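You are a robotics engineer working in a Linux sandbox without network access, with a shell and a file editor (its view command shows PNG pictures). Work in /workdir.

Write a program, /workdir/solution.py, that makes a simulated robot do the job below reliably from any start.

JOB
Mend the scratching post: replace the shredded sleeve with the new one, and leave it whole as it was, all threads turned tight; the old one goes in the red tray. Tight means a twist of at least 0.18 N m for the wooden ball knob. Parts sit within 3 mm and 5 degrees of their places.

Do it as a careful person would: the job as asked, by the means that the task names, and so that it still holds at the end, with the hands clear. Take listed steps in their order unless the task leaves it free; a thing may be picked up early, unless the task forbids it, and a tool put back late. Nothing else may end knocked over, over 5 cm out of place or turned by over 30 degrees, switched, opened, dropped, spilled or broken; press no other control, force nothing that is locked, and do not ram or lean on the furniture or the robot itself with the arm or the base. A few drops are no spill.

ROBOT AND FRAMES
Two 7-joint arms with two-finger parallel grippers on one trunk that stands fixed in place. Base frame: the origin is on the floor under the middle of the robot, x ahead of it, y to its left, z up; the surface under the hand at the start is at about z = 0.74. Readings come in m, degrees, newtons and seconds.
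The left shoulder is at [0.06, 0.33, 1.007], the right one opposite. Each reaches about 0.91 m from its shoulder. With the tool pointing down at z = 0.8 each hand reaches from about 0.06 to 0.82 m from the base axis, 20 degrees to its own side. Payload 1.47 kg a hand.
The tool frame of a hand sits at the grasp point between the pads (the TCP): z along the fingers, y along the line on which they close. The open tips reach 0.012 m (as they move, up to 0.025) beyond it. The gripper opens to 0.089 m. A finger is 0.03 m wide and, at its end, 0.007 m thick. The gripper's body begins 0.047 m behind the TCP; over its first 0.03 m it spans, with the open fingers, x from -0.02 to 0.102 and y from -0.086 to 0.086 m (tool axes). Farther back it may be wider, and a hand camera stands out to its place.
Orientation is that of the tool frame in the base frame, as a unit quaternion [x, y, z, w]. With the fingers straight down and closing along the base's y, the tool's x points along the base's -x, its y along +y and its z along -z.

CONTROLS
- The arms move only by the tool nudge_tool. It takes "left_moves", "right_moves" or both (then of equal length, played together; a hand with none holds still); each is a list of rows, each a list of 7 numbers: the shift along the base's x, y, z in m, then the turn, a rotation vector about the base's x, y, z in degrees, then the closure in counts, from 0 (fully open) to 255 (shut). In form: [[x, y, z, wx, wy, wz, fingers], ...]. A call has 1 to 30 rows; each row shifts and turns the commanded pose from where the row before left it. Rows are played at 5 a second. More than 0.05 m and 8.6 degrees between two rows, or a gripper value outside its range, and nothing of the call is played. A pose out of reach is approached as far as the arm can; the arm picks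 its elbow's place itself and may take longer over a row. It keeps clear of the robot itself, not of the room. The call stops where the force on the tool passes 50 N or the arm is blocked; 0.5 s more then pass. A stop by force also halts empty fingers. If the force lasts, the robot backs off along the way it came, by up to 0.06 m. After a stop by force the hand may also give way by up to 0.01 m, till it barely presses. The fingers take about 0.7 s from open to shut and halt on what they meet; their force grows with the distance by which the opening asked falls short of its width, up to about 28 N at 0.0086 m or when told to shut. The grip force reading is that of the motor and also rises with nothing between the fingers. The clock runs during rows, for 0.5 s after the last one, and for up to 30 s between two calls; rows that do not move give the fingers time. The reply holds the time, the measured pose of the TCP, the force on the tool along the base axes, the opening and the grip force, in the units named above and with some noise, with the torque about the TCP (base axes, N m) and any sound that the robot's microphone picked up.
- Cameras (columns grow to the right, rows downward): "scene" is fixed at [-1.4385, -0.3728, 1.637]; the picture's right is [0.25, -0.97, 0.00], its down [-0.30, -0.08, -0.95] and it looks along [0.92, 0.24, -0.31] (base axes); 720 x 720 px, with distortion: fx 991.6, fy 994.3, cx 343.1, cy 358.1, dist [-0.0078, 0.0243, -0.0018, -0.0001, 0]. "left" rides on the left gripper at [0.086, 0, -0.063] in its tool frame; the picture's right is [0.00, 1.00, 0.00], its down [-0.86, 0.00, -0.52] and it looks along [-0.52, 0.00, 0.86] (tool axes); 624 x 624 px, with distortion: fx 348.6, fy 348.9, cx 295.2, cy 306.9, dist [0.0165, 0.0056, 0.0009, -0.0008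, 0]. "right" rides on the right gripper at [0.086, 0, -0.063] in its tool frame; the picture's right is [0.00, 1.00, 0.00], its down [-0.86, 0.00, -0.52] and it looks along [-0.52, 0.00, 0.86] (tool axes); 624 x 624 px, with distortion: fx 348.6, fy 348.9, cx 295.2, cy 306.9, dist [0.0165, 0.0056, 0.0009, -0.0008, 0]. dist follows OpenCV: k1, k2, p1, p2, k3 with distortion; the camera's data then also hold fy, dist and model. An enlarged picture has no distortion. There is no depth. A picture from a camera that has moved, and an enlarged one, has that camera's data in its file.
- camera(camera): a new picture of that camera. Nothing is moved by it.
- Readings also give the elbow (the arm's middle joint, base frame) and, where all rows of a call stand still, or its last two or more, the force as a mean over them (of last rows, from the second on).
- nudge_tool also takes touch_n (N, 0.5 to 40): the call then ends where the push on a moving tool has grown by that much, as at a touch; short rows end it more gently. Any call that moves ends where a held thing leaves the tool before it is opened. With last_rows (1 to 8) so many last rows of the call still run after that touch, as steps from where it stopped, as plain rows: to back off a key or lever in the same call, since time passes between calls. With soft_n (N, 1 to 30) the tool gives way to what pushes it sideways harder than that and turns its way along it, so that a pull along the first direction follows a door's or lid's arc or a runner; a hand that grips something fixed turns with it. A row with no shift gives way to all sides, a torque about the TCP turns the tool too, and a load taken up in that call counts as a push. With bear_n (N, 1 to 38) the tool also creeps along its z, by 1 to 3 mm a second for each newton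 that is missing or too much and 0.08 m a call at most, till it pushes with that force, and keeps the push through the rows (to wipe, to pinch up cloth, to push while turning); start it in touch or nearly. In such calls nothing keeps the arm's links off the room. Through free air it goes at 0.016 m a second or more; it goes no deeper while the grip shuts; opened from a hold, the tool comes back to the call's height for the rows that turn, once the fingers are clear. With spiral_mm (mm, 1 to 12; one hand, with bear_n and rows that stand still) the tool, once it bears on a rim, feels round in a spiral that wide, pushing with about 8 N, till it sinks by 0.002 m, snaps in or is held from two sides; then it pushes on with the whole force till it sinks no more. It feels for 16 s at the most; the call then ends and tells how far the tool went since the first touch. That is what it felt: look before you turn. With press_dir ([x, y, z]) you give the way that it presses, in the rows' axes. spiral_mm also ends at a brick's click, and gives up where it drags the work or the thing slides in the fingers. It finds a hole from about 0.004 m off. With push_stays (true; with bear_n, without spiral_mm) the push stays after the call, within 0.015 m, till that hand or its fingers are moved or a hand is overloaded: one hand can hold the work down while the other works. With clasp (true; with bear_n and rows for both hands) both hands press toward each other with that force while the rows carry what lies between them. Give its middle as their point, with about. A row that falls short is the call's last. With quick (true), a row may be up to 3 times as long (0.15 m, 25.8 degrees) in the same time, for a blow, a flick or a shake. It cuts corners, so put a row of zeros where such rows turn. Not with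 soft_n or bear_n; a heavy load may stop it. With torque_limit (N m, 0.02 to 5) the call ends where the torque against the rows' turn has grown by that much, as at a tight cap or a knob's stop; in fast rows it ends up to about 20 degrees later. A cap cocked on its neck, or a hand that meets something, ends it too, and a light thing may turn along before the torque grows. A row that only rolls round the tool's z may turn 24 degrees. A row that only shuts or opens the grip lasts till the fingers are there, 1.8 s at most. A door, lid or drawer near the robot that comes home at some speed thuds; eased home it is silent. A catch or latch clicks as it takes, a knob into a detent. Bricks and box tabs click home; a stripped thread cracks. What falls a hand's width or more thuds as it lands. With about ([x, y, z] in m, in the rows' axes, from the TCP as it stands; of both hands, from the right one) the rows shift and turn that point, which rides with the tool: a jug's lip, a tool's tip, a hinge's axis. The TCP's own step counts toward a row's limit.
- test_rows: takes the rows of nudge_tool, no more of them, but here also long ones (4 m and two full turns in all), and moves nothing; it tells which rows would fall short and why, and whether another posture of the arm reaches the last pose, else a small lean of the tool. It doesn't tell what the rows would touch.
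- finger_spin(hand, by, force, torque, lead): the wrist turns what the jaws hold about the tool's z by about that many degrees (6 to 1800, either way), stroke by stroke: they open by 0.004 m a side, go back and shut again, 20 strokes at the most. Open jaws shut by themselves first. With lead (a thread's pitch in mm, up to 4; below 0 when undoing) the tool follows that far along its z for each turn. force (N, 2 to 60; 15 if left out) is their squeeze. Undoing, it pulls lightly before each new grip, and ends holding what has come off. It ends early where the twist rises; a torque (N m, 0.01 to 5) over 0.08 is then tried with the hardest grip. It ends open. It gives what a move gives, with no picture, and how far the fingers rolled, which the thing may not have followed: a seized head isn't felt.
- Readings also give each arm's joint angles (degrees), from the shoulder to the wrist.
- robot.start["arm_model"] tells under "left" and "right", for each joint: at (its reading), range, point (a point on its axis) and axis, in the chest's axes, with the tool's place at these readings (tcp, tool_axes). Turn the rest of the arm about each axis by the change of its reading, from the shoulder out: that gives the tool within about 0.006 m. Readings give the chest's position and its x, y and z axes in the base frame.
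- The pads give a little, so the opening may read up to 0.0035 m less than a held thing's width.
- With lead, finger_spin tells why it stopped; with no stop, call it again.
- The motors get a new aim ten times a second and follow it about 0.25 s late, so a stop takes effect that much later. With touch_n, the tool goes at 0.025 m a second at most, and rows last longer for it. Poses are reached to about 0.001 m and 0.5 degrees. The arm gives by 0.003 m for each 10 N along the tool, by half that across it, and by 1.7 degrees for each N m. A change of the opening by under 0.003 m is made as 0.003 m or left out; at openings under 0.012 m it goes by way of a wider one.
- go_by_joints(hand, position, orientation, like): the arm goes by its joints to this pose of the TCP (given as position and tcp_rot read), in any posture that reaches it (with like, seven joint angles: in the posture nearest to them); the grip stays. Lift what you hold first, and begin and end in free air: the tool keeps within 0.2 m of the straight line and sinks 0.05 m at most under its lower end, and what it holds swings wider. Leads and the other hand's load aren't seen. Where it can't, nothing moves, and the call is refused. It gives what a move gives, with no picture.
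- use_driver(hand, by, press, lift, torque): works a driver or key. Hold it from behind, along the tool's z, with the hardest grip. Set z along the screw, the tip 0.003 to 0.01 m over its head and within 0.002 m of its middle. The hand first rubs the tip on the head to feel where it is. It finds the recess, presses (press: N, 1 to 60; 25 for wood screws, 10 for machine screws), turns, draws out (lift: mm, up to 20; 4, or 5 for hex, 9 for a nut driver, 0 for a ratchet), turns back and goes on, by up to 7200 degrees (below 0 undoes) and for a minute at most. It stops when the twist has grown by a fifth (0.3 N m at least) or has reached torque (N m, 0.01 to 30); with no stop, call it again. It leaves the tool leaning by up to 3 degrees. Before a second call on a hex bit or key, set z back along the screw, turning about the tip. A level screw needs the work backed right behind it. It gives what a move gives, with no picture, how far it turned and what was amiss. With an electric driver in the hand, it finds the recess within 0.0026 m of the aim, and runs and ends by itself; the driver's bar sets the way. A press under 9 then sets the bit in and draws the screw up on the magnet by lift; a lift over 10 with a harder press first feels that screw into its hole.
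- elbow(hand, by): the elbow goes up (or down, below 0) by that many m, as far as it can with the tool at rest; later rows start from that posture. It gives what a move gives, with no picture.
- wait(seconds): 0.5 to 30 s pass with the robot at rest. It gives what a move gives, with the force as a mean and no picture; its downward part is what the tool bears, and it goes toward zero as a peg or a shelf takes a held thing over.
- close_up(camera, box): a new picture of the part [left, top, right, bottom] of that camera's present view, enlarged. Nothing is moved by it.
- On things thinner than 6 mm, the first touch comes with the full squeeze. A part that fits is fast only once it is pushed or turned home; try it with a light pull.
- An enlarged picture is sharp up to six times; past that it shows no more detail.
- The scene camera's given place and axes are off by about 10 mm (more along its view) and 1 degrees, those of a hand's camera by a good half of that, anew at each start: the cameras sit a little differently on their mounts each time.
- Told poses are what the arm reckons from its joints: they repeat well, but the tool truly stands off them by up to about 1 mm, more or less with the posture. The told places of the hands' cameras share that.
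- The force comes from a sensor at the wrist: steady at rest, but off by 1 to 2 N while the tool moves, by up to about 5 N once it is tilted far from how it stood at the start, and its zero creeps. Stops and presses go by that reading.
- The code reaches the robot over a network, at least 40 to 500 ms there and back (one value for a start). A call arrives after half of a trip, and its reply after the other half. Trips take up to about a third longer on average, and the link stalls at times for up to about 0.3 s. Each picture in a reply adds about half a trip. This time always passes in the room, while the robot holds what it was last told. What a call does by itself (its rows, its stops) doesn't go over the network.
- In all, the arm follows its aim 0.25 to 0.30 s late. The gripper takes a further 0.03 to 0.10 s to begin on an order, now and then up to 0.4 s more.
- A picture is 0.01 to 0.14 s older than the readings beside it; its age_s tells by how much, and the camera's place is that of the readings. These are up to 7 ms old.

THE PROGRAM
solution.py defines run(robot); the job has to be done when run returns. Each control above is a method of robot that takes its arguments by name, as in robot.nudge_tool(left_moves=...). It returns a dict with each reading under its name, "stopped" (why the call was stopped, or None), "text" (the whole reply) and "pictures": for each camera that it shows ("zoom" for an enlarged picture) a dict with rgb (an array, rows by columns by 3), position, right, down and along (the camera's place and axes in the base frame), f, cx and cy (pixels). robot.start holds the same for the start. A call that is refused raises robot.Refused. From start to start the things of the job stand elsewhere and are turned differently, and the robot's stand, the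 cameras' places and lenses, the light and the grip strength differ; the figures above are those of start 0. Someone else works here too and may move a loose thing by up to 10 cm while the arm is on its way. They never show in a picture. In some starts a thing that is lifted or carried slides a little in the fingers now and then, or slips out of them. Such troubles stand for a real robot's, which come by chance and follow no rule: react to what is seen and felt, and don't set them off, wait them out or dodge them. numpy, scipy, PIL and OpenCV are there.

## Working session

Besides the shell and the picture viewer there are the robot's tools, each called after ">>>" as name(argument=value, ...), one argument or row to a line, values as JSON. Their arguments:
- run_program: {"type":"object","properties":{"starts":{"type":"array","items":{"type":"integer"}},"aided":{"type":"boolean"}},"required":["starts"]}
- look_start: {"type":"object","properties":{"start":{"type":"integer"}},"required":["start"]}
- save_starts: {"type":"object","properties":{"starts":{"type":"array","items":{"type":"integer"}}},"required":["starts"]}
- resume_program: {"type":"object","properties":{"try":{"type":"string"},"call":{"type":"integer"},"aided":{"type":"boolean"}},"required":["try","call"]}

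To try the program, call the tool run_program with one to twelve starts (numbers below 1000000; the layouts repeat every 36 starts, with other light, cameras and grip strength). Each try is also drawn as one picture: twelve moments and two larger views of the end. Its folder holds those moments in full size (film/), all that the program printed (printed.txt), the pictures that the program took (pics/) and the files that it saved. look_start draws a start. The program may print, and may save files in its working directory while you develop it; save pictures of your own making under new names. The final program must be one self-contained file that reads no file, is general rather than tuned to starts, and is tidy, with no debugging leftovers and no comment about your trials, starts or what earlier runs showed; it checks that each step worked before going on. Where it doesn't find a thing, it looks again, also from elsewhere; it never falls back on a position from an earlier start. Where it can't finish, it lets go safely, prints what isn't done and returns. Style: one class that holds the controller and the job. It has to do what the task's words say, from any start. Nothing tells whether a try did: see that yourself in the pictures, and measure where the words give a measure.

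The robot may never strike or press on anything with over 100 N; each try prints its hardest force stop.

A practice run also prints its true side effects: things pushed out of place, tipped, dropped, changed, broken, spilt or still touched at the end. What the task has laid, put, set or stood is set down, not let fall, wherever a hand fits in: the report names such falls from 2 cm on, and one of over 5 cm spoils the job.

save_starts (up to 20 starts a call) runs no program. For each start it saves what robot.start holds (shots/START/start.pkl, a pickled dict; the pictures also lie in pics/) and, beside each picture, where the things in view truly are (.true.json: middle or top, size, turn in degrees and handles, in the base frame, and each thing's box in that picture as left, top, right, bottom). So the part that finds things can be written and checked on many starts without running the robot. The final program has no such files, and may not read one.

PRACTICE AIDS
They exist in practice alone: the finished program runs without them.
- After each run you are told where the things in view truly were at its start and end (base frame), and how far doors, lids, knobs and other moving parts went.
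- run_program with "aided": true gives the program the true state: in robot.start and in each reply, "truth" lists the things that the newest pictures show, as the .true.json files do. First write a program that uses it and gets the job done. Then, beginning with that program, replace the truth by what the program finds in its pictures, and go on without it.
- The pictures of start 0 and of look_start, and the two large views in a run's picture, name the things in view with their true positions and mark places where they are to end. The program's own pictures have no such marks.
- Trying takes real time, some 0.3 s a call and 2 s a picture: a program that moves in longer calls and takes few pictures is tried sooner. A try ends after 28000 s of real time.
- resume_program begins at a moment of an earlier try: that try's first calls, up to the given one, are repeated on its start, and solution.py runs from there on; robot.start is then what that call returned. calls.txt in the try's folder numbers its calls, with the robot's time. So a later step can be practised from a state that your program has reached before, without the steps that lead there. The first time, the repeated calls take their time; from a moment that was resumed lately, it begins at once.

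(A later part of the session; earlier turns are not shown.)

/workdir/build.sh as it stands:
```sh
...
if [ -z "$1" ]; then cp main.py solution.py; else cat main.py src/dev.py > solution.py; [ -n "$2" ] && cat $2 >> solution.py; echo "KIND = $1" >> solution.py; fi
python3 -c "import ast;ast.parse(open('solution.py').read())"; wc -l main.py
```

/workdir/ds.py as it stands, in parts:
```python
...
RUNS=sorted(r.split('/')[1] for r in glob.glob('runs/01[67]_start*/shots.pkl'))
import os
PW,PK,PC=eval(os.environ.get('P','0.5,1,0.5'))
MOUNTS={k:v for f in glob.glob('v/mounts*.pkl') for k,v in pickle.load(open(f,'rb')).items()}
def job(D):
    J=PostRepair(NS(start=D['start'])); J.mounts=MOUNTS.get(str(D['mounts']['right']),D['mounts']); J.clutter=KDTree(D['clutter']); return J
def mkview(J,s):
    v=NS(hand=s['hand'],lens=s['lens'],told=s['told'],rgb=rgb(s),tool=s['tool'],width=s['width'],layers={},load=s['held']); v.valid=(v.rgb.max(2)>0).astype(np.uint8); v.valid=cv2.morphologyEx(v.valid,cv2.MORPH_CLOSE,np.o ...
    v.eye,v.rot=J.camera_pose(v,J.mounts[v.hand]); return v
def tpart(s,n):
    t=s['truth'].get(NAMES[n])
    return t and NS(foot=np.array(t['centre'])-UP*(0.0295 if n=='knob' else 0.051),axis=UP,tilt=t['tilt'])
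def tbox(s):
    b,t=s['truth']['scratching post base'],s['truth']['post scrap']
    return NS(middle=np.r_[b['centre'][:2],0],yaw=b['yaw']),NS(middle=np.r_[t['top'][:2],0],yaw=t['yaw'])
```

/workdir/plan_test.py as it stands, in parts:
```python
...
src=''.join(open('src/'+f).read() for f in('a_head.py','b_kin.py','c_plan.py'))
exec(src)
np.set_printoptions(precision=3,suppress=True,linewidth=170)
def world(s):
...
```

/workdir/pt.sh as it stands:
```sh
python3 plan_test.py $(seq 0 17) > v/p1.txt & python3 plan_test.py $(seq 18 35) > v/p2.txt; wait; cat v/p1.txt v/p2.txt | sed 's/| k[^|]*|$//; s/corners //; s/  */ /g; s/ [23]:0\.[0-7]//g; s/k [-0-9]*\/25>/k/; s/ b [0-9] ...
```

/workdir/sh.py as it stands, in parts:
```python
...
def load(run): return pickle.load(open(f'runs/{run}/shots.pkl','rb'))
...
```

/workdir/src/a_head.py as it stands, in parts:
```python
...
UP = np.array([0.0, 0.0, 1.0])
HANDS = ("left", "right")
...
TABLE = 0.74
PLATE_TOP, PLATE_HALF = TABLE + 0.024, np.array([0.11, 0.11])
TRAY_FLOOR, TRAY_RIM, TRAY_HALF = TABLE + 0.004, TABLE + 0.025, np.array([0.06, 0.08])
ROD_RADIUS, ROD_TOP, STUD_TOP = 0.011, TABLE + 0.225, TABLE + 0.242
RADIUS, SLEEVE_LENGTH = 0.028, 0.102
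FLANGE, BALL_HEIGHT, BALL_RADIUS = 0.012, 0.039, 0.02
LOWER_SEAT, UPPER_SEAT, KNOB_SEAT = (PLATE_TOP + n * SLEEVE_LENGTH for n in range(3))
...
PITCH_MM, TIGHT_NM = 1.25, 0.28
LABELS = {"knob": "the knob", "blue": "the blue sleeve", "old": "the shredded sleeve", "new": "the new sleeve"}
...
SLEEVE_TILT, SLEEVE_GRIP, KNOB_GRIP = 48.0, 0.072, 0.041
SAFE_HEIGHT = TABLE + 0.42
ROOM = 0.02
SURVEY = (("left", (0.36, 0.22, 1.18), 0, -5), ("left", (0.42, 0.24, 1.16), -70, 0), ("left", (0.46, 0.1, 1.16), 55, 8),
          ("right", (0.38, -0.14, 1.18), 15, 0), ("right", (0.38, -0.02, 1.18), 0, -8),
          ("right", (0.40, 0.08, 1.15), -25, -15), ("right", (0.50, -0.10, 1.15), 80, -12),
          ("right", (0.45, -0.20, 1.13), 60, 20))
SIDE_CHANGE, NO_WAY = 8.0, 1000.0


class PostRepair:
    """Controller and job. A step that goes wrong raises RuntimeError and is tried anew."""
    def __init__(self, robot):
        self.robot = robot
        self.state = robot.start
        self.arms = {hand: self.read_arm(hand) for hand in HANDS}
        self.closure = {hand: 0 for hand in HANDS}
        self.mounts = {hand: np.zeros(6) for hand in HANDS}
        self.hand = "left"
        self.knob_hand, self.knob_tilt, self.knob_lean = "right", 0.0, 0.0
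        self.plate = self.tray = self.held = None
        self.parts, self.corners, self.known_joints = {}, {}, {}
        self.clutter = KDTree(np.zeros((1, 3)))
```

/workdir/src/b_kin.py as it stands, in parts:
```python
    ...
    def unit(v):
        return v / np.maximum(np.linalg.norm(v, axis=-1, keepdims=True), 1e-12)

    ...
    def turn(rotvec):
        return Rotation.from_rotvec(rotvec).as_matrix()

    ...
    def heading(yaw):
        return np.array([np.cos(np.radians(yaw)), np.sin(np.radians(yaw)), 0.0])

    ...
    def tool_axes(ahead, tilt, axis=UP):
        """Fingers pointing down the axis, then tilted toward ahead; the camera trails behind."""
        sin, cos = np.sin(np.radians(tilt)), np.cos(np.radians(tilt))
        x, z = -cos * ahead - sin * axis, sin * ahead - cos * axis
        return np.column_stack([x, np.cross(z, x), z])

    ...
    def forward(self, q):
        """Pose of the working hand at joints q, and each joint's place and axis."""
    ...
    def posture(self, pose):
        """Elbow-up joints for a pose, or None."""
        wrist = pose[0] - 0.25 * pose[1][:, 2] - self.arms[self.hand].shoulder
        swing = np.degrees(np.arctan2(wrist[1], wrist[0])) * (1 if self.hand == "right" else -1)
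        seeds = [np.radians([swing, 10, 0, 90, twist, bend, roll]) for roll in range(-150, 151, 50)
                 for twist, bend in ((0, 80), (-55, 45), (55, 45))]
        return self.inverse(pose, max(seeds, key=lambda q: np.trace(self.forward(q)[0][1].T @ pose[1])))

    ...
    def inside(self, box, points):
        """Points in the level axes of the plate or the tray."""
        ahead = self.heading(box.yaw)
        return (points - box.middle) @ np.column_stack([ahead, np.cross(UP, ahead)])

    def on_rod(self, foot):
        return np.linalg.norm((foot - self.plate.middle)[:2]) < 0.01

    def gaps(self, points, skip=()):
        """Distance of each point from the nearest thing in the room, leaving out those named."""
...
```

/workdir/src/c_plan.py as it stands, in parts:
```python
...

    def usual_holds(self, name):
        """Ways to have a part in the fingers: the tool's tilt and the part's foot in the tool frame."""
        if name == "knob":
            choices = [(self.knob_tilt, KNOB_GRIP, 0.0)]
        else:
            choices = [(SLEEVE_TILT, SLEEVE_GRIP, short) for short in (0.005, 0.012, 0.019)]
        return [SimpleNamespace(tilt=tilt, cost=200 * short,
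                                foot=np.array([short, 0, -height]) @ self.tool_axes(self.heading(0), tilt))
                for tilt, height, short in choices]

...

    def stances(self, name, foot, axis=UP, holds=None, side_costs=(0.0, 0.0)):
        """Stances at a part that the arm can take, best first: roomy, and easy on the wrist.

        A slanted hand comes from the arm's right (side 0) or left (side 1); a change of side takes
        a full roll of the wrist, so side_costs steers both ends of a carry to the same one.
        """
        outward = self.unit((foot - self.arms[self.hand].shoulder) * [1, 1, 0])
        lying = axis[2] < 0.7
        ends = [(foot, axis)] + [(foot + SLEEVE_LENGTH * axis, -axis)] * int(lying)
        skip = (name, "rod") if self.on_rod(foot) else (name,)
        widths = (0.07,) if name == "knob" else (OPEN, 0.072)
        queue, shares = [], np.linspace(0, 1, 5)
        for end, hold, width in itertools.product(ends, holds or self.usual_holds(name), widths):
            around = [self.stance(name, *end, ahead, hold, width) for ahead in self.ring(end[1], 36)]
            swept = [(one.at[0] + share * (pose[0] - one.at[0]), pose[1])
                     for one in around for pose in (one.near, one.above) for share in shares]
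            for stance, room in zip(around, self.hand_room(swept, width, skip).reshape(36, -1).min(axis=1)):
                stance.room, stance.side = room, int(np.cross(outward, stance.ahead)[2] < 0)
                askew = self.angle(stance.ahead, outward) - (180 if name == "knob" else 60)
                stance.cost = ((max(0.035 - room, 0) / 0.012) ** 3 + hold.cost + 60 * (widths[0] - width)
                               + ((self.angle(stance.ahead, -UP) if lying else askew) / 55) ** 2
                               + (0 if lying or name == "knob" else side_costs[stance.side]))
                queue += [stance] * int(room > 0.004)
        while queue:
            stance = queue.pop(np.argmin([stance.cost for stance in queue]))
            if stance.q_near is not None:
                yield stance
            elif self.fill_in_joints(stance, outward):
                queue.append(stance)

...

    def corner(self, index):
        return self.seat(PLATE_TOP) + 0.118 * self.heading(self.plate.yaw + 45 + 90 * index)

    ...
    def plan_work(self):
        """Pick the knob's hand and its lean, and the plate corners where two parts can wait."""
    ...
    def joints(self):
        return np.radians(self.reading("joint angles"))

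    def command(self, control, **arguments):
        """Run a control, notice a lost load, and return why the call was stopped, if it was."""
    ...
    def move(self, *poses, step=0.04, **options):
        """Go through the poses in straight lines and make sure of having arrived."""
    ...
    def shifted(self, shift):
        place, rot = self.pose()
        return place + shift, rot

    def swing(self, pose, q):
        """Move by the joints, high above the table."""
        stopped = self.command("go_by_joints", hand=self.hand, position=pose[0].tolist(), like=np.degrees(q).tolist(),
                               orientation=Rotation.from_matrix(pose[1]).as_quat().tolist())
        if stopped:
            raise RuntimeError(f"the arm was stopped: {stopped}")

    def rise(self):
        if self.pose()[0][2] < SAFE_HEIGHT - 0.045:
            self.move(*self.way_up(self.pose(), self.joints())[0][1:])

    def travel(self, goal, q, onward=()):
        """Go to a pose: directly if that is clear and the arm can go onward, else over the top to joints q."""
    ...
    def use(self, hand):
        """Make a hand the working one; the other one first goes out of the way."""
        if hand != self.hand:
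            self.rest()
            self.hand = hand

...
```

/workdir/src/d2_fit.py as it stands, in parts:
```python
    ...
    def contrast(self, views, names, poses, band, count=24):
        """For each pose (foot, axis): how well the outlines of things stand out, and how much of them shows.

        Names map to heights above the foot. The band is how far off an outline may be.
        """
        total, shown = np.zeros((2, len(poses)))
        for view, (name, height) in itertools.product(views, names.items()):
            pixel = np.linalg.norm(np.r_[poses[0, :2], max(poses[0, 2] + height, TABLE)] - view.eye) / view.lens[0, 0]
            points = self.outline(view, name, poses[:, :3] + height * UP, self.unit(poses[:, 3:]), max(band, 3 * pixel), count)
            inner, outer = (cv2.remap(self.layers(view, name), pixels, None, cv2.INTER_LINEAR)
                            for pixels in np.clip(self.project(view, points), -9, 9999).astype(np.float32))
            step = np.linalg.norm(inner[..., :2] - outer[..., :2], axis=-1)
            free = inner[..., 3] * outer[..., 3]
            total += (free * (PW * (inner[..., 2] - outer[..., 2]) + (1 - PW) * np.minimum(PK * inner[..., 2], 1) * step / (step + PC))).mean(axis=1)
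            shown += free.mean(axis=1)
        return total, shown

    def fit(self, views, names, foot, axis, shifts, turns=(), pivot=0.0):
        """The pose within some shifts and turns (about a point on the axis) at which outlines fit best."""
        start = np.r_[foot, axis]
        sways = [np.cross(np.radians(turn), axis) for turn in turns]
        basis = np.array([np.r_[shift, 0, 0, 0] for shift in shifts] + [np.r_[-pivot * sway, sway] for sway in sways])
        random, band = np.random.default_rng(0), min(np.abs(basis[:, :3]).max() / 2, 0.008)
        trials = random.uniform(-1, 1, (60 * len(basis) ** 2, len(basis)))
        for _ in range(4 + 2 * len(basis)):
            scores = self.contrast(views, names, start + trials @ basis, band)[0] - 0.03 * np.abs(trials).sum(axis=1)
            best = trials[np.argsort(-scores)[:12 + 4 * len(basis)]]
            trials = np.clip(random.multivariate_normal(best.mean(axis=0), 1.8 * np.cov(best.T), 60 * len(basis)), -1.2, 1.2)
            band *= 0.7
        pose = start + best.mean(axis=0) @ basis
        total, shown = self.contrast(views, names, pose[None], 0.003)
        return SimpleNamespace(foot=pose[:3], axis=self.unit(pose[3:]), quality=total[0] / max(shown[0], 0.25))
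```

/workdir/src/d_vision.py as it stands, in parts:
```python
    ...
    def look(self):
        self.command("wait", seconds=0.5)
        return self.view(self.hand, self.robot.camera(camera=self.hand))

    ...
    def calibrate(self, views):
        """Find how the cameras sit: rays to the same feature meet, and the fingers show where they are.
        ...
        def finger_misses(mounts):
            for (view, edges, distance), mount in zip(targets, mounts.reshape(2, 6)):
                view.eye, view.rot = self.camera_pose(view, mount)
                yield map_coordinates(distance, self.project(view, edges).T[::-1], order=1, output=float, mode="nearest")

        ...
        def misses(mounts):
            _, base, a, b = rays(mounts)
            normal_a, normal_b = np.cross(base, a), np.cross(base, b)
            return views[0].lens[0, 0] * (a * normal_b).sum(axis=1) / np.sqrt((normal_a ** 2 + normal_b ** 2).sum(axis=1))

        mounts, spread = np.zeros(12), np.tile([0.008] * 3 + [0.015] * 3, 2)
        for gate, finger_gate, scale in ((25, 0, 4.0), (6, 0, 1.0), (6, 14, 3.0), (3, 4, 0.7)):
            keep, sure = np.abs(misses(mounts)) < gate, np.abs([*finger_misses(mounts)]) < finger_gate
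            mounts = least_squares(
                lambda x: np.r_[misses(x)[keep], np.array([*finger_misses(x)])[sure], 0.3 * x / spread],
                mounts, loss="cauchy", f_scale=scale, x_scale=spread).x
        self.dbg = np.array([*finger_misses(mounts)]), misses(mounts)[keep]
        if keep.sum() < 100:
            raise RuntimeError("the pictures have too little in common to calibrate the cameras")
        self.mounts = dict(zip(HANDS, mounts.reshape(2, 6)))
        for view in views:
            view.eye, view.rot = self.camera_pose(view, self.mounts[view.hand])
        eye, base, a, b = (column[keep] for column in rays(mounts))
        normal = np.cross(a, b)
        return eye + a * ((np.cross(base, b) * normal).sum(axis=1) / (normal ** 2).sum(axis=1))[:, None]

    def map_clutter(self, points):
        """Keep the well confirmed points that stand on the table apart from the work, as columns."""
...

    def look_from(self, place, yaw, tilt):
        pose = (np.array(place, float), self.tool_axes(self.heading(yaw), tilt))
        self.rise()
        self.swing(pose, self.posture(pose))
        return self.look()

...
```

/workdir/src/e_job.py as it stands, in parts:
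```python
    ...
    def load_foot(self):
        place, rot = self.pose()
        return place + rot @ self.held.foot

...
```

```bash
cd /workdir && python3 - <<'EOF'
def sub(f,a,b,n=1):
    s=open(f).read(); assert a in s,(f,a); open(f,'w').write(s.replace(a,b,n))
def cut(f,a,b,new):
    s=open(f).read(); i=s.index(a); j=s.index(b,i) if b else len(s); open(f,'w').write(s[:i]+new+s[j:])
H,K,P,V,F,E=('src/'+x for x in ('a_head.py','b_kin.py','c_plan.py','d_vision.py','d2_fit.py','e_job.py'))
# ---- head
sub(H,'PITCH_MM, TIGHT_NM = 1.25, 0.28','PITCH_MM, THREAD_DEGREES, TIGHT_NM = 1.25, 2160.0, 0.28')
sub(H,'SIDE_CHANGE, NO_WAY = 8.0, 1000.0','SIDE_CHANGE, NO_WAY = 8.0, 1000.0\nGOOD_FIT = 0.27\nLEVEL = np.eye(3)[:2]')
cut(H,'        self.plate = self.tray = self.held = None','        self.clutter','''        self.plate, self.tray = (SimpleNamespace(middle=np.zeros(3), yaw=0.0) for _ in range(2))
        self.parts = {name: SimpleNamespace(foot=height * UP, axis=UP)
                      for name, height in (("old", LOWER_SEAT), ("blue", UPPER_SEAT), ("knob", KNOB_SEAT))}
        self.held, self.threaded, self.tight = None, THREAD_DEGREES, False
        self.corners, self.known_joints, self.rounds = {}, {}, 0
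''')
# ---- planning
cut(P,'    def usual_holds','    def stances','''    def usual_holds(self, name, axis=UP):
        """Ways to have a part in the fingers, as its foot and axis in the tool frame."""
        if name != "knob":
            choices = [(SLEEVE_TILT, SLEEVE_GRIP, short) for short in (0.005, 0.012, 0.019)]
        elif axis[2] > 0.7:
            choices = [(self.knob_tilt, KNOB_GRIP, 0.0)]
        else:
            choices = [(SLEEVE_TILT, KNOB_GRIP + 0.004, short) for short in (0.009, 0.013)]
        rots = [self.tool_axes(self.heading(0), tilt) for tilt, _, _ in choices]
        return [SimpleNamespace(foot=np.array([short, 0, -height]) @ rot, axis=UP @ rot, cost=200 * short)
                for (_, height, short), rot in zip(choices, rots)]

    @staticmethod
    def steep(hold):
        """Whether the fingers point along the part's axis."""
        return hold.axis[2] < -0.95

    def stance(self, name, foot, axis, ahead, hold, width):
        """Poses for handling a part: at it, near it with open fingers, and with it lifted free."""
        side = self.unit(np.array([0, 1, 0]) - hold.axis[1] * hold.axis)
        rot = np.column_stack([ahead, np.cross(axis, ahead), axis]) @ [np.cross(side, hold.axis), side, hold.axis]
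        place, raised = foot - rot @ hold.foot, rot
        lift = TRAY_RIM + ROOM + 0.005 - foot[2] if foot[2] < PLATE_TOP - 0.005 else 0.03
        if axis[2] < 0.9:
            lift = 0.06
        elif self.on_rod(foot) and name == "knob":
            lift, raised = STUD_TOP + 0.01 - foot[2], self.turn(np.radians(self.knob_lean) * np.cross(ahead, UP)) @ rot
        elif self.on_rod(foot):
            lift = STUD_TOP + ROOM - foot[2]
        back = 0.045 * axis + 0.04 * ahead if self.steep(hold) else 0.048 * axis - 0.055 * ahead
        return SimpleNamespace(at=(place, rot), near=(place + back, raised),
                               above=(foot + lift * UP - raised @ hold.foot, raised),
                               foot=foot, axis=axis, ahead=ahead, hold=hold, width=width, q_near=None, q_above=None)

''')
sub(P,'* int(lying)','* int(lying and name != "knob")')
sub(P,'holds or self.usual_holds(name), widths','holds or self.usual_holds(name, axis), widths')
sub(P,'(180 if name == "knob" else 60)','(180 if self.steep(hold) else 60)')
sub(P,'(0 if lying or name == "knob" else side_costs','(0 if lying or self.steep(hold) else side_costs')
cut(P,'    def swing','    def rise','''    def swing(self, pose, q, halvings=2):
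        """Move by the joints, high above the table; a move that is refused is made in two halves."""
        try:
            stopped = self.command("go_by_joints", hand=self.hand, position=pose[0].tolist(), like=np.degrees(q).tolist(),
                                   orientation=Rotation.from_matrix(pose[1]).as_quat().tolist())
        except self.robot.Refused:
            if not halvings:
                raise
            half = (self.joints() + q) / 2
            place, rot = self.forward(half)[0]
            self.swing((np.r_[place[:2], max(place[2], SAFE_HEIGHT)], rot), half, halvings - 1)
            return self.swing(pose, q, halvings - 1)
        if stopped:
            raise RuntimeError(f"the arm was stopped: {stopped}")

''')
sub(P,'''    def rise(self):
''','''    def rise(self):
        """Go above everything on the table; a load on the rod is first drawn off it."""
        if self.held and self.on_rod(self.load_foot()) and self.load_foot()[2] < STUD_TOP + 0.004:
            self.move(self.shifted((STUD_TOP + 0.006 - self.load_foot()[2]) * UP), step=0.015)
''')
# ---- pictures
sub(V,'        self.dbg = np.array([*finger_misses(mounts)]), misses(mounts)[keep]\n','')
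cut(V,'    def look_from',None,'''    def look_around(self):
        """Views over the table, each round from other spots; a hand with a load looks on its own."""
        aside = 0.05 * min(self.rounds, 1) * self.heading(137 * self.rounds) + 0.04 * bool(self.held) * UP
        self.rounds += 1
        views = []
        for hand, place, yaw, tilt in SURVEY:
            if hand == self.hand or not self.held:
                self.use(hand)
                pose = (place + aside, self.tool_axes(self.heading(yaw), tilt))
                q = self.posture(pose)
                if q is not None:
                    self.rise()
                    self.swing(pose, q)
                    views.append(self.look())
        return views

''')
sub(F,'(PW * (inner[..., 2] - outer[..., 2]) + (1 - PW) * np.minimum(PK * inner[..., 2], 1) * step / (step + PC))).mean(axis=1)','(inner[..., 2] - outer[..., 2] + inner[..., 2] * step / (step + 0.5))).mean(axis=1) / 2')
cut(F,'        total, shown = self.contrast(views, names, pose[None]',None,'''        total, shown = self.contrast(views, names, pose[None], 0.003)
        return SimpleNamespace(foot=pose[:3], axis=self.unit(pose[3:]), quality=total[0] / max(shown[0], 0.25 * len(views)))

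    def search(self, views, names, poses, *freedom):
        """Fit from the most promising of many poses and return the best result."""
        scores = np.concatenate([self.contrast(views, names, chunk, 0.02, 8)[0]
                                 for chunk in np.array_split(poses, len(poses) // 2000 + 1)])
        fits = []
        for _ in range(min(len(poses), 4)):
            pose = poses[np.argmax(scores)]
            scores[np.linalg.norm((poses - pose) * [1, 1, 1, 0.05, 0.05, 0.05], axis=1) < 0.03] = -np.inf
            fits.append(self.fit(views, names, pose[:3], pose[3:], *freedom))
        return max(fits, key=lambda fit: fit.quality)

    @staticmethod
    def table_poses(step, axes):
        return np.array([(x, y, 0, *axis) for x in np.arange(0.14, 0.92, step) for y in np.arange(-0.5, 0.55, step)
                         for axis in axes])

    @staticmethod
    def found(fit, label):
        if fit.quality < GOOD_FIT:
            raise RuntimeError(f"{label} is not seen")
        return fit

    @staticmethod
    def yaw_of(axis):
        return np.degrees(np.arctan2(axis[1], axis[0]))

    def find_post(self, views, anywhere=False):
        """Measure where the post stands, by what is on its rod, and how its plate is turned."""
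        names = {name: part.foot[2] for name, part in self.parts.items() if self.on_rod(part.foot)}
        names.update({} if "blue" in names else {"rod": 0.0})
        fit = self.fit(views, names, self.plate.middle, UP, 0.012 * LEVEL)
        if anywhere and fit.quality < 0.45:
            fit = self.search(views, names, self.table_poses(0.012, [UP]), 0.012 * LEVEL)
        shift = self.found(fit, "the post").foot - self.plate.middle
        for part in self.parts.values():
            if (np.abs(self.inside(self.plate, part.foot)) < PLATE_HALF).all():
                part.foot = part.foot + shift
        self.plate.middle = fit.foot
        if all(view.rot[2, 2] < -0.6 for view in views) or anywhere:
            poses = np.array([np.r_[fit.foot, self.heading(self.plate.yaw + turn)] for turn in range(-44, 45, 2)])
            self.plate.yaw = self.yaw_of(poses[np.argmax(self.contrast(views, {"plate": 0}, poses, 0.006)[0]), 3:])

    def find_tray(self, views, anywhere=False):
        freedom = (0.016 * LEVEL, [16 * UP])
        fit = self.fit(views, {"tray": 0}, self.tray.middle, self.heading(self.tray.yaw), *freedom)
        if anywhere and fit.quality < 0.55:
            poses = self.table_poses(0.02, [self.heading(yaw) for yaw in range(0, 180, 20)])
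            fit = self.search(views, {"tray": 0}, poses, *freedom)
        self.tray = SimpleNamespace(middle=self.found(fit, "the red tray").foot, yaw=self.yaw_of(fit.axis))

    def ground(self, points):
        """The height of the table, the plate or the tray under points."""
        on_plate = (np.abs(self.inside(self.plate, points)) < PLATE_HALF).all(axis=-1)
        in_tray = (np.abs(self.inside(self.tray, points)) < TRAY_HALF).all(axis=-1)
        return np.where(on_plate, PLATE_TOP, np.where(in_tray, TRAY_FLOOR, TABLE))

    def refit(self, views, name):
        """Fit a part close to where it is thought to be."""
        part = self.parts[name]
        return self.fit(views, {name: 0}, part.foot, part.axis, 0.012 * LEVEL, [12 * UP] * int(part.axis[2] < 0.9), MIDDLE[name])

    def locate(self, views, name):
        """Find a part anywhere: back on the rod, standing, or lying on its side."""
        middle, dip, height = (BALL_HEIGHT, 0.26, BALL_RADIUS) if name == "knob" else (MIDDLE[name], 0.0, RADIUS)
        standing = self.table_poses(0.012, [UP])
        standing[:, 2] = self.ground(standing[:, :3])
        lying = self.table_poses(0.016, [self.unit(self.heading(yaw) - dip * UP) for yaw in range(0, 360 if dip else 180, 30)])
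        lying[:, 2] = self.ground(lying[:, :3]) + height
        lying[:, :3] -= middle * lying[:, 3:]
        standing, lying = (poses[self.gaps(poses[:, :3] + middle * poses[:, 3:]) > 0.008] for poses in (standing, lying))
        stacked = sum(self.on_rod(part.foot) for part in self.parts.values())
        seat = self.knob_seat() if name == "knob" else self.seat(LOWER_SEAT + stacked * SLEEVE_LENGTH)
        fits = [self.fit(views, {name: 0}, seat, UP, 0.002 * LEVEL), self.search(views, {name: 0}, standing, 0.012 * LEVEL),
                self.search(views, {name: 0}, lying, 0.016 * np.eye(3), 20 * np.eye(3), middle)]
        self.parts[name] = self.found(max(fits, key=lambda fit: fit.quality), LABELS[name])

    def find_work(self, views):
        """Find the post, the tray, and each part that is not in the hand."""
        self.find_post(views, anywhere=True)
        self.find_tray(views, anywhere=True)
        for name in [] if self.held else list(self.parts):
            if not self.on_rod(self.parts[name].foot):
                self.parts[name] = self.refit(views, name)
                if self.parts[name].quality < 0.4:
                    del self.parts[name]
        for name in LABELS:
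            if name not in self.parts and not self.held:
                self.locate(views, name)

    def survey(self):
        """Look over the table with both hands; calibrate the cameras, find everything and plan the work."""
        views = self.start_views + self.look_around()
        points = self.calibrate(views)
        self.find_work(views)
        self.map_clutter(points)
        self.plan_work()

    def recheck(self, name):
        """Take a close look at a part and return how far it is from where it was thought to be."""
        view, before = self.look(), self.parts[name].foot
        if self.on_rod(before):
            self.find_post([view])
            self.found(self.refit([view], name), LABELS[name])
        else:
            self.parts[name] = self.found(self.refit([view], name), LABELS[name])
        return np.linalg.norm(self.parts[name].foot - before)

    def check_load(self):
        """Measure how the load sits in the fingers and return the view."""
        view, held = self.look(), self.held
        place, rot = view.tool
        foot, axis, side = place + rot @ held.foot, rot @ held.axis, rot[:, 1]
        ahead, knob = self.unit(np.cross(side, axis)), held.name == "knob"
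        fits = [self.fit([view], {held.name: 0}, foot, axis, [0.5 * slide * ahead, 0.002 * side, slide * axis],
                         [sway * side] + [sway * ahead] * knob, (place - foot) @ axis)
                for slide, sway in ((0.006, 4), (0.014, 25) if knob else (0.04, 12))]
        fit = self.found(fits[int(fits[1].quality > fits[0].quality + 0.01)], LABELS[held.name] + " in the hand")
        held.foot, held.axis = (fit.foot - place) @ rot, fit.axis @ rot
        return view

''')
sub(H,'BOXES = ','MIDDLE = {"knob": BALL_HEIGHT, **dict.fromkeys(("blue", "old", "new"), SLEEVE_LENGTH / 2)}\nBOXES = ')
sub(H,'        self.clutter = KDTree(np.zeros((1, 3)))\n','        self.clutter = KDTree(np.zeros((1, 3)))\n        self.start_views = [self.view(hand, robot.start) for hand in HANDS]\n')
sub(P,'''    def corner(self''','''    def knob_seat(self):
        """Where the knob's foot is with its thread turned in as far as it has been."""
        return self.seat(KNOB_SEAT + (THREAD_DEGREES - self.threaded) / 360 * PITCH_MM / 1000)

    def corner(self''')
sub('ds.py',"PW,PK,PC=eval(os.environ.get('P','0.5,1,0.5'))\n","")
sub('ds.py',"J=PostRepair(NS(start=D['start']));","J=Off(NS(start=D['start']));")
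sub('ds.py',"def job(D):","class Off(PostRepair):\n    def view(self,*a): return None\ndef job(D):")
sub('plan_test.py',"exec(src)\n","exec(src); PostRepair.view=lambda *a:None\n")
EOF
bash build.sh; cat > ev2.py <<'EOF'
from ds import *
import time
class Spy(Off):
    def fit(self,views,names,*a):
        f=super().fit(views,names,*a); self.Q.append(('+'.join(n[0] for n in names),f.quality,f)); return f
for run in RUNS[int(sys.argv[1])::2]:
    D=load(run); J=job(D); J.__class__=Spy; J.Q=[]; J.clutter=KDTree(np.zeros((1,3))); V=[mkview(J,s) for s in D['shots'][:9]]; t0=time.time(); J.find_work(V); s=D['shots'][8]; pl,tr=tbox(s)
    e=lambda a,b:'%.1f'%(np.linalg.norm(a-b)*1e3)
    print(run[4:].ljust(8),'post',e(J.plate.middle,pl.middle),'%.1f'%((J.plate.yaw-pl.yaw+45)%90-45),'tray',e(J.tray.middle,tr.middle),'%.1f'%((J.tray.yaw-tr.yaw+90)%180-90),'new',e(J.parts['new'].foot,tpart(s,'new').foot),'|',' '.join('%s%.2f'%(n[0],q) for n,q,f in J.Q),'t%.0f'%(time.time()-t0),flush=True)
EOF
export OMP_NUM_THREADS=1 OPENBLAS_NUM_THREADS=1; python3 ev2.py 0 >v/c0 & python3 ev2.py 1 > v/c1; wait; cat v/c0 v/c1 | sed 's/0\.\([0-9][0-9]\)/\1/g'
```

```text
1021 main.py
start0   post 0.7 0.0 tray 0.2 0.1 new 0.7 | o00 o53 o18 o14 o11 t00 t79 t49 t79 t21 n02 n79 n21 n16 n10 n32 n31 n24 n29 t22
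start23  post 0.7 0.0 tray 1.0 -0.6 new 0.8 | o00 o51 o22 o13 o12 t00 t78 t78 t35 t64 n06 n80 n25 n24 n28 n34 n34 n31 n28 t19
start12  post 0.4 0.0 tray 0.4 0.2 new 0.6 | o00 o50 o18 o13 o12 t00 t76 t36 t76 t23 n02 n77 n23 n12 n20 n27 n26 n25 n26 t19
start31  post 1.1 0.0 tray 2.6 0.0 new 2.6 | o00 o48 o15 o19 o17 t00 t69 t69 t16 t32 n02 n75 n10 n24 n15 n35 n35 n25 n29 t17
start39  post 1.7 1.0 tray 2.0 0.2 new 1.2 | o00 o53 o19 o14 o28 t00 t75 t33 t21 t33 n05 n78 n22 n22 n15 n25 n29 n25 n27 t18
start43  post 0.6 1.0 tray 1.1 0.7 new 0.9 | o00 o44 o14 o20 o11 t00 t80 t80 t36 t21 n04 n78 n23 n20 n22 n38 n38 n22 n29 t15
start54  post 1.6 1.0 tray 0.9 0.2 new 0.7 | o00 o51 o17 o16 o13 t00 t79 t79 t21 t19 n00 n76 n26 n24 n23 n37 n37 n31 n23 t14
start61  post 0.6 0.0 tray 2.0 -0.1 new 1.5 | o00 o46 o22 o12 o11 t00 t82 t55 t82 t28 n04 n79 n26 n22 n22 n38 n38 n25 n26 t14
start12  post 0.3 0.0 tray 0.4 0.4 new 0.6 | o00 o50 o18 o13 o12 t00 t76 t76 t36 t23 n01 n78 n12 n24 n20 n27 n25 n27 n25 t22
start33  post 2.1 1.0 tray 0.9 0.4 new 0.8 | o00 o48 o19 o17 o10 t00 t76 t65 t28 t21 n08 n77 n21 n26 n18 n38 n38 n30 n32 t21
start23  post 0.9 0.0 tray 0.8 -0.6 new 0.5 | o00 o51 o21 o13 o12 t00 t78 t78 t35 t64 n05 n80 n24 n24 n29 n34 n34 n31 n28 t21
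start37  post 1.8 1.0 tray 0.6 0.5 new 0.7 | o00 o47 o18 o10 o22 t00 t79 t79 t24 t42 n02 n67 n34 n21 n19 n32 n29 n30 n20 t21
start40  post 1.0 0.0 tray 0.2 -0.4 new 0.1 | o00 o44 o11 o15 o13 t00 t78 t78 t23 t37 n03 n58 n25 n22 n20 n31 n31 n25 n21 t18
start50  post 0.6 0.0 tray 1.0 0.2 new 1.3 | o00 o48 o22 o13 o15 t00 t77 t77 t34 t48 n04 n79 n27 n26 n22 n33 n31 n25 n30 t15
start58  post 1.0 0.0 tray 0.6 -0.1 new 0.6 | o00 o42 o23 o09 o09 t00 t75 t44 t28 t36 n03 n77 n02 n22 n16 n35 n33 n31 n35 t14
start64  post 0.6 1.0 tray 0.6 0.5 new 1.5 | o00 o49 o14 o25 o12 t00 t79 t48 t31 t79 n08 n81 n25 n20 n12 n40 n39 n30 n35 t14
```

```bash
cd /workdir; ls; wc -l src/*; cat build.sh; cat src/a_head.py src/b_kin.py
```

```text
an1.py
build.sh
cal0.pkl
cal0.py
cal1.py
devbase.py
ds.py
ev1.py
ev1.sh
ev1s.py
ev1v.py
ev2.py
fv.py
hand0.py
kin.py
main.py
map0.py
mont.py
old_009.py
ov0.py
pics
plan_test.py
pt.sh
runs
sh.py
shots
solution.py
src
st1.py
st2.py
start0
t1.py
t2.py
t3.py
tools.py
v
x1.py
   70 src/a_head.py
  172 src/b_kin.py
  279 src/c_plan.py
  217 src/d2_fit.py
  122 src/d_vision.py
   56 src/dev.py
  161 src/e_job.py
 1077 total
cd /workdir/src; cat a_head.py b_kin.py c_plan.py d_vision.py d2_fit.py e_job.py > ../main.py; cd ..
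if [ -z "$1" ]; then cp main.py solution.py; else cat main.py src/dev.py > solution.py; [ -n "$2" ] && cat $2 >> solution.py; echo "KIND = $1" >> solution.py; fi
python3 -c "import ast;ast.parse(open('solution.py').read())"; wc -l main.py
"""Mend the scratching post: swap the shredded sleeve for the new one and screw the knob tight.

The hand cameras are calibrated from a survey of the table. Every part is then found by fitting its
outline in the pictures, right before it is gripped and again while it is held. The arm nearer to the
post works the knob; the right arm moves the sleeves with a slanted grip that passes by the rod.
Lengths are in m, angles in degrees, joint vectors in radians. A pose is (position, rotation matrix).
"""
import itertools
from types import SimpleNamespace

import cv2
import numpy as np
from scipy.ndimage import map_coordinates
from scipy.optimize import least_squares
from scipy.spatial import KDTree
from scipy.spatial.transform import Rotation

UP = np.array([0.0, 0.0, 1.0])
HANDS = ("left", "right")

# The work. A part is placed by its foot (the middle of its bottom face) and its axis.
TABLE = 0.74
PLATE_TOP, PLATE_HALF = TABLE + 0.024, np.array([0.11, 0.11])
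TRAY_FLOOR, TRAY_RIM, TRAY_HALF = TABLE + 0.004, TABLE + 0.025, np.array([0.06, 0.08])
ROD_RADIUS, ROD_TOP, STUD_TOP = 0.011, TABLE + 0.225, TABLE + 0.242
RADIUS, SLEEVE_LENGTH = 0.028, 0.102
FLANGE, BALL_HEIGHT, BALL_RADIUS = 0.012, 0.039, 0.02
LOWER_SEAT, UPPER_SEAT, KNOB_SEAT = (PLATE_TOP + n * SLEEVE_LENGTH for n in range(3))
MIDDLE = {"knob": BALL_HEIGHT, **dict.fromkeys(("blue", "old", "new"), SLEEVE_LENGTH / 2)}
BOXES = {"plate": (PLATE_HALF, PLATE_TOP), "tray": (TRAY_HALF, TRAY_RIM)}
OUTLINES = {"knob": (0, FLANGE, RADIUS), **dict.fromkeys(("blue", "old", "new"), (0.0007, SLEEVE_LENGTH - 0.0009, RADIUS - 0.0009))}
PITCH_MM, THREAD_DEGREES, TIGHT_NM = 1.25, 2160.0, 0.28
LABELS = {"knob": "the knob", "blue": "the blue sleeve", "old": "the shredded sleeve", "new": "the new sleeve"}
PLAN = (("knob", "corner"), ("blue", "corner"), ("old", "tray"), ("new", "rod"), ("blue", "rod"), ("knob", "rod"))

# The hands.
OPEN = 0.089
FINGER_EDGES = np.array([[(0.015, 0.0081, -0.001), (0.015, 0.0081, 0.01)], [(0.015, 0.006, 0.0115), (0.015, 0.003, 0.0115)],
                         [(0.01, 0.0004, 0.0115), (-0.01, 0.0004, 0.0115)], [(-0.015, 0.0004, 0.008), (-0.015, 0.0004, -0.02)]])
SLEEVE_TILT, SLEEVE_GRIP, KNOB_GRIP = 48.0, 0.072, 0.041
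SAFE_HEIGHT = TABLE + 0.42
ROOM = 0.02
SURVEY = (("left", (0.36, 0.22, 1.18), 0, -5), ("left", (0.42, 0.24, 1.16), -70, 0), ("left", (0.46, 0.1, 1.16), 55, 8),
          ("right", (0.38, -0.14, 1.18), 15, 0), ("right", (0.38, -0.02, 1.18), 0, -8),
          ("right", (0.40, 0.08, 1.15), -25, -15), ("right", (0.50, -0.10, 1.15), 80, -12),
          ("right", (0.45, -0.20, 1.13), 60, 20))
SIDE_CHANGE, NO_WAY = 8.0, 1000.0
GOOD_FIT = 0.27
LEVEL = np.eye(3)[:2]


class PostRepair:
    """Controller and job. A step that goes wrong raises RuntimeError and is tried anew."""

    def __init__(self, robot):
        self.robot = robot
        self.state = robot.start
        self.arms = {hand: self.read_arm(hand) for hand in HANDS}
        self.closure = {hand: 0 for hand in HANDS}
        self.mounts = {hand: np.zeros(6) for hand in HANDS}
        self.hand = "left"
        self.knob_hand, self.knob_tilt, self.knob_lean = "right", 0.0, 0.0
        self.plate, self.tray = (SimpleNamespace(middle=np.zeros(3), yaw=0.0) for _ in range(2))
        self.parts = {name: SimpleNamespace(foot=height * UP, axis=UP)
                      for name, height in (("old", LOWER_SEAT), ("blue", UPPER_SEAT), ("knob", KNOB_SEAT))}
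        self.held, self.threaded, self.tight = None, THREAD_DEGREES, False
        self.corners, self.known_joints, self.rounds = {}, {}, 0
        self.clutter = KDTree(np.zeros((1, 3)))
        self.start_views = [self.view(hand, robot.start) for hand in HANDS]

    # ------------------------------------------------------------------ geometry and kinematics

    @staticmethod
    def unit(v):
        return v / np.maximum(np.linalg.norm(v, axis=-1, keepdims=True), 1e-12)

    @staticmethod
    def turn(rotvec):
        return Rotation.from_rotvec(rotvec).as_matrix()

    @staticmethod
    def heading(yaw):
        return np.array([np.cos(np.radians(yaw)), np.sin(np.radians(yaw)), 0.0])

    @staticmethod
    def angle(a, b):
        return np.degrees(np.arctan2(np.linalg.norm(np.cross(a, b)), a @ b))

    def ring(self, axis, count):
        """Unit vectors at right angles to an axis, evenly spread."""
        first = self.unit(np.cross(UP if abs(axis[2]) < 0.9 else self.heading(90), axis))
        phase = np.linspace(0, 2 * np.pi, count, endpoint=False)
        return np.outer(np.cos(phase), first) + np.outer(np.sin(phase), np.cross(axis, first))

    @staticmethod
    def tool_axes(ahead, tilt, axis=UP):
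        """Fingers pointing down the axis, then tilted toward ahead; the camera trails behind."""
        sin, cos = np.sin(np.radians(tilt)), np.cos(np.radians(tilt))
        x, z = -cos * ahead - sin * axis, sin * ahead - cos * axis
        return np.column_stack([x, np.cross(z, x), z])

    def read_arm(self, hand):
        model = self.state["arm_model"][hand]
        chest, origin = np.array(self.state["chest axes"]).T, np.array(self.state["chest position"])
        axes = self.unit(np.array(model["axis"]) @ chest.T)
        limits = np.array(model["range"], float) + [6, -6]
        limits[5] = np.clip(limits[5], -70, 140)
        arm = SimpleNamespace(
            at=np.radians(model["at"]), limits=np.radians(limits), axes=axes,
            skew=np.cross(np.eye(3), axes[:, None]), points=np.array(model["point"]) @ chest.T + origin,
            tcp=chest @ model["tcp"] + origin,
            tool=Rotation.from_matrix(chest @ np.array(model["tool_axes"]).T).as_matrix())
        arm.shoulder = arm.points[0] * [1, 1, 0]
        return arm

    def forward(self, q):
        """Pose of the working hand at joints q, and each joint's place and axis."""
        arm = self.arms[self.hand]
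        change = (q - arm.at)[:, None, None]
        turns = np.eye(3) + np.sin(change) * arm.skew + (1 - np.cos(change)) * arm.skew @ arm.skew
        rot, shift, points, axes = np.eye(3), np.zeros(3), [], []
        for point, axis, step in zip(arm.points, arm.axes, turns):
            points.append(rot @ point + shift)
            axes.append(rot @ axis)
            rot = rot @ step
            shift = points[-1] - rot @ point
        return (rot @ arm.tcp + shift, rot @ arm.tool), np.array(points), np.array(axes)

    def inverse(self, pose, q):
        """Joints near q that reach the pose, or None."""
        low, high = self.arms[self.hand].limits.T
        for _ in range(40):
            (place, rot), points, axes = self.forward(q)
            error = np.r_[pose[0] - place, 0.3 * Rotation.from_matrix(pose[1] @ rot.T).as_rotvec()]
            if np.linalg.norm(error) < 4e-4:
                return q
            jacobian = np.vstack([np.cross(axes, place - points).T, 0.3 * axes.T])
            for _ in range(2):
                step = jacobian.T @ np.linalg.solve(jacobian @ jacobian.T + 1e-4 * np.eye(6), error)
                jacobian[:, ((q >= high) & (step > 0)) | ((q <= low) & (step < 0))] = 0
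            q = np.clip(q + step * min(1, 0.4 / max(np.abs(step).max(), 1e-9)), low, high)
        return None

    def posture(self, pose):
        """Elbow-up joints for a pose, or None."""
        wrist = pose[0] - 0.25 * pose[1][:, 2] - self.arms[self.hand].shoulder
        swing = np.degrees(np.arctan2(wrist[1], wrist[0])) * (1 if self.hand == "right" else -1)
        seeds = [np.radians([swing, 10, 0, 90, twist, bend, roll]) for roll in range(-150, 151, 50)
                 for twist, bend in ((0, 80), (-55, 45), (55, 45))]
        return self.inverse(pose, max(seeds, key=lambda q: np.trace(self.forward(q)[0][1].T @ pose[1])))

    def subdivide(self, poses, step, degrees=8.0):
        """Poses at short steps along straight lines through the given ones, without the first."""
        fine = []
        for (a, rot_a), (b, rot_b) in zip(poses, poses[1:]):
            spin = Rotation.from_matrix(rot_b @ rot_a.T).as_rotvec()
            count = int(max(np.linalg.norm(b - a) / step, np.degrees(np.linalg.norm(spin)) / degrees)) + 1
            fine += [(a + (b - a) * k / count, self.turn(spin * k / count) @ rot_a) for k in range(1, count + 1)]
        return fine

    def track(self, poses, q):
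        """Joints along a path that begins at joints q, or None where the arm cannot follow it."""
        joints = [q]
        for pose in self.subdivide(poses, 0.03):
            q = self.inverse(pose, q)
            if q is None or np.abs(q - joints[-1]).max() > 0.6:
                return None
            joints.append(q)
        return joints

    # ------------------------------------------------------------------ room for the hand

    @staticmethod
    def fingertip(width):
        """How far the fingers reach beyond the TCP at an opening."""
        return 0.025 - 0.013 * (width / OPEN) ** 3

    def hand_spheres(self, width, load):
        """Spheres (x, y, z, radius in the tool frame) that cover the hand and its load."""
        tip = self.fingertip(width)
        side = [(x, width / 2 + 0.005, tip - 0.005, 0.005) for x in (-0.011, 0, 0.011)]
        side += [(x, width / 2 + 0.007, tip - z, 0.008) for x in (-0.008, 0.008) for z in (0.018, 0.033)]
        side += [(0, width / 2 + 0.016, tip - 0.053, 0.014), (0, 0.05 + width / 3, tip - 0.078, 0.012),
                 (0.004, 0.027, -0.07, 0.027), (0.002, 0.02, -0.1, 0.033), (0, 0.01, -0.135, 0.04)]
        spheres = side + [(x, -y, z, r) for x, y, z, r in side]
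        spheres += [(0, 0, z, 0.043) for z in (-0.17, -0.21, -0.25)]
        spheres += [(0.094, 0, -0.08, 0.024), (0.062, 0, -0.1, 0.012), (-0.044, 0, -0.1, 0.02)]
        for bottom, top, radius in self.cylinders(load.name) if load else []:
            disc = np.vstack([np.zeros(3), (radius - 0.005) * self.ring(load.axis, 10)])
            for height in np.linspace(bottom + 0.005, top - 0.005, int((top - bottom) / 0.025) + 1):
                spheres += [(*point, 0.005) for point in load.foot + height * load.axis + disc]
        return np.array(spheres)

    @staticmethod
    def cylinders(name):
        """(bottom, top, radius) of the cylinders that enclose a part."""
        if name == "knob":
            return [(0, FLANGE, RADIUS), (FLANGE, BALL_HEIGHT + BALL_RADIUS, BALL_RADIUS)]
        return [(0, SLEEVE_LENGTH, RADIUS)]

    def inside(self, box, points):
        """Points in the level axes of the plate or the tray."""
        ahead = self.heading(box.yaw)
        return (points - box.middle) @ np.column_stack([ahead, np.cross(UP, ahead)])

    def on_rod(self, foot):
        return np.linalg.norm((foot - self.plate.middle)[:2]) < 0.01

    def gaps(self, points, skip=()):
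        """Distance of each point from the nearest thing in the room, leaving out those named."""
        z = points[..., 2]
        outside = np.abs(self.inside(self.plate, points)) - PLATE_HALF
        plate = np.hypot(np.linalg.norm(np.maximum(outside, 0), axis=-1), np.maximum(z - PLATE_TOP, 0))
        outside = (np.abs(self.inside(self.tray, points)) - TRAY_HALF).max(axis=-1)
        rim = np.hypot(np.maximum(np.abs(outside + 0.003) - 0.003, 0), np.maximum(z - TRAY_RIM, 0))
        floor = z - np.where(outside < 0, TRAY_FLOOR, TABLE)
        gap = np.minimum(np.minimum(plate, rim), floor + 0.008)  # a level floor needs less margin
        solids = [(arm.shoulder, UP, 0, TABLE + 0.4, 0.12) for arm in self.arms.values()]
        solids.append((np.zeros(3), UP, 0, TABLE + 1.0, 0.06))
        if "rod" not in skip:
            solids.append((self.plate.middle, UP, TABLE, STUD_TOP, ROD_RADIUS))
        for name, part in self.parts.items():
            if name not in skip:
                solids += [(part.foot, part.axis, *cylinder) for cylinder in self.cylinders(name)]
        for foot, axis, bottom, top, radius in solids:
            along = (points - foot) @ axis
            across = np.linalg.norm(points - foot - along[..., None] * axis, axis=-1)
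            beyond = np.maximum(np.maximum(bottom - along, along - top), 0)
            gap = np.minimum(gap, np.hypot(np.maximum(across - radius, 0), beyond))
        return np.minimum(gap, self.clutter.query(points, distance_upper_bound=0.1)[0] - 0.012)

    def hand_room(self, poses, width, skip=(), load=None):
        """Least gap between the hand and the room at each pose."""
        spheres = self.hand_spheres(width, load)
        centres = np.array([place + spheres[:, :3] @ rot.T for place, rot in poses])
        return (self.gaps(centres, skip) - spheres[:, 3]).min(axis=1)

    def forearm_room(self, joints):
        share = np.linspace(0, 0.6, 5)[:, None]
        links = [self.forward(q)[1] for q in joints]
        return self.gaps(np.array([(1 - share) * link[5] + share * link[3] for link in links])).min() - 0.055
```

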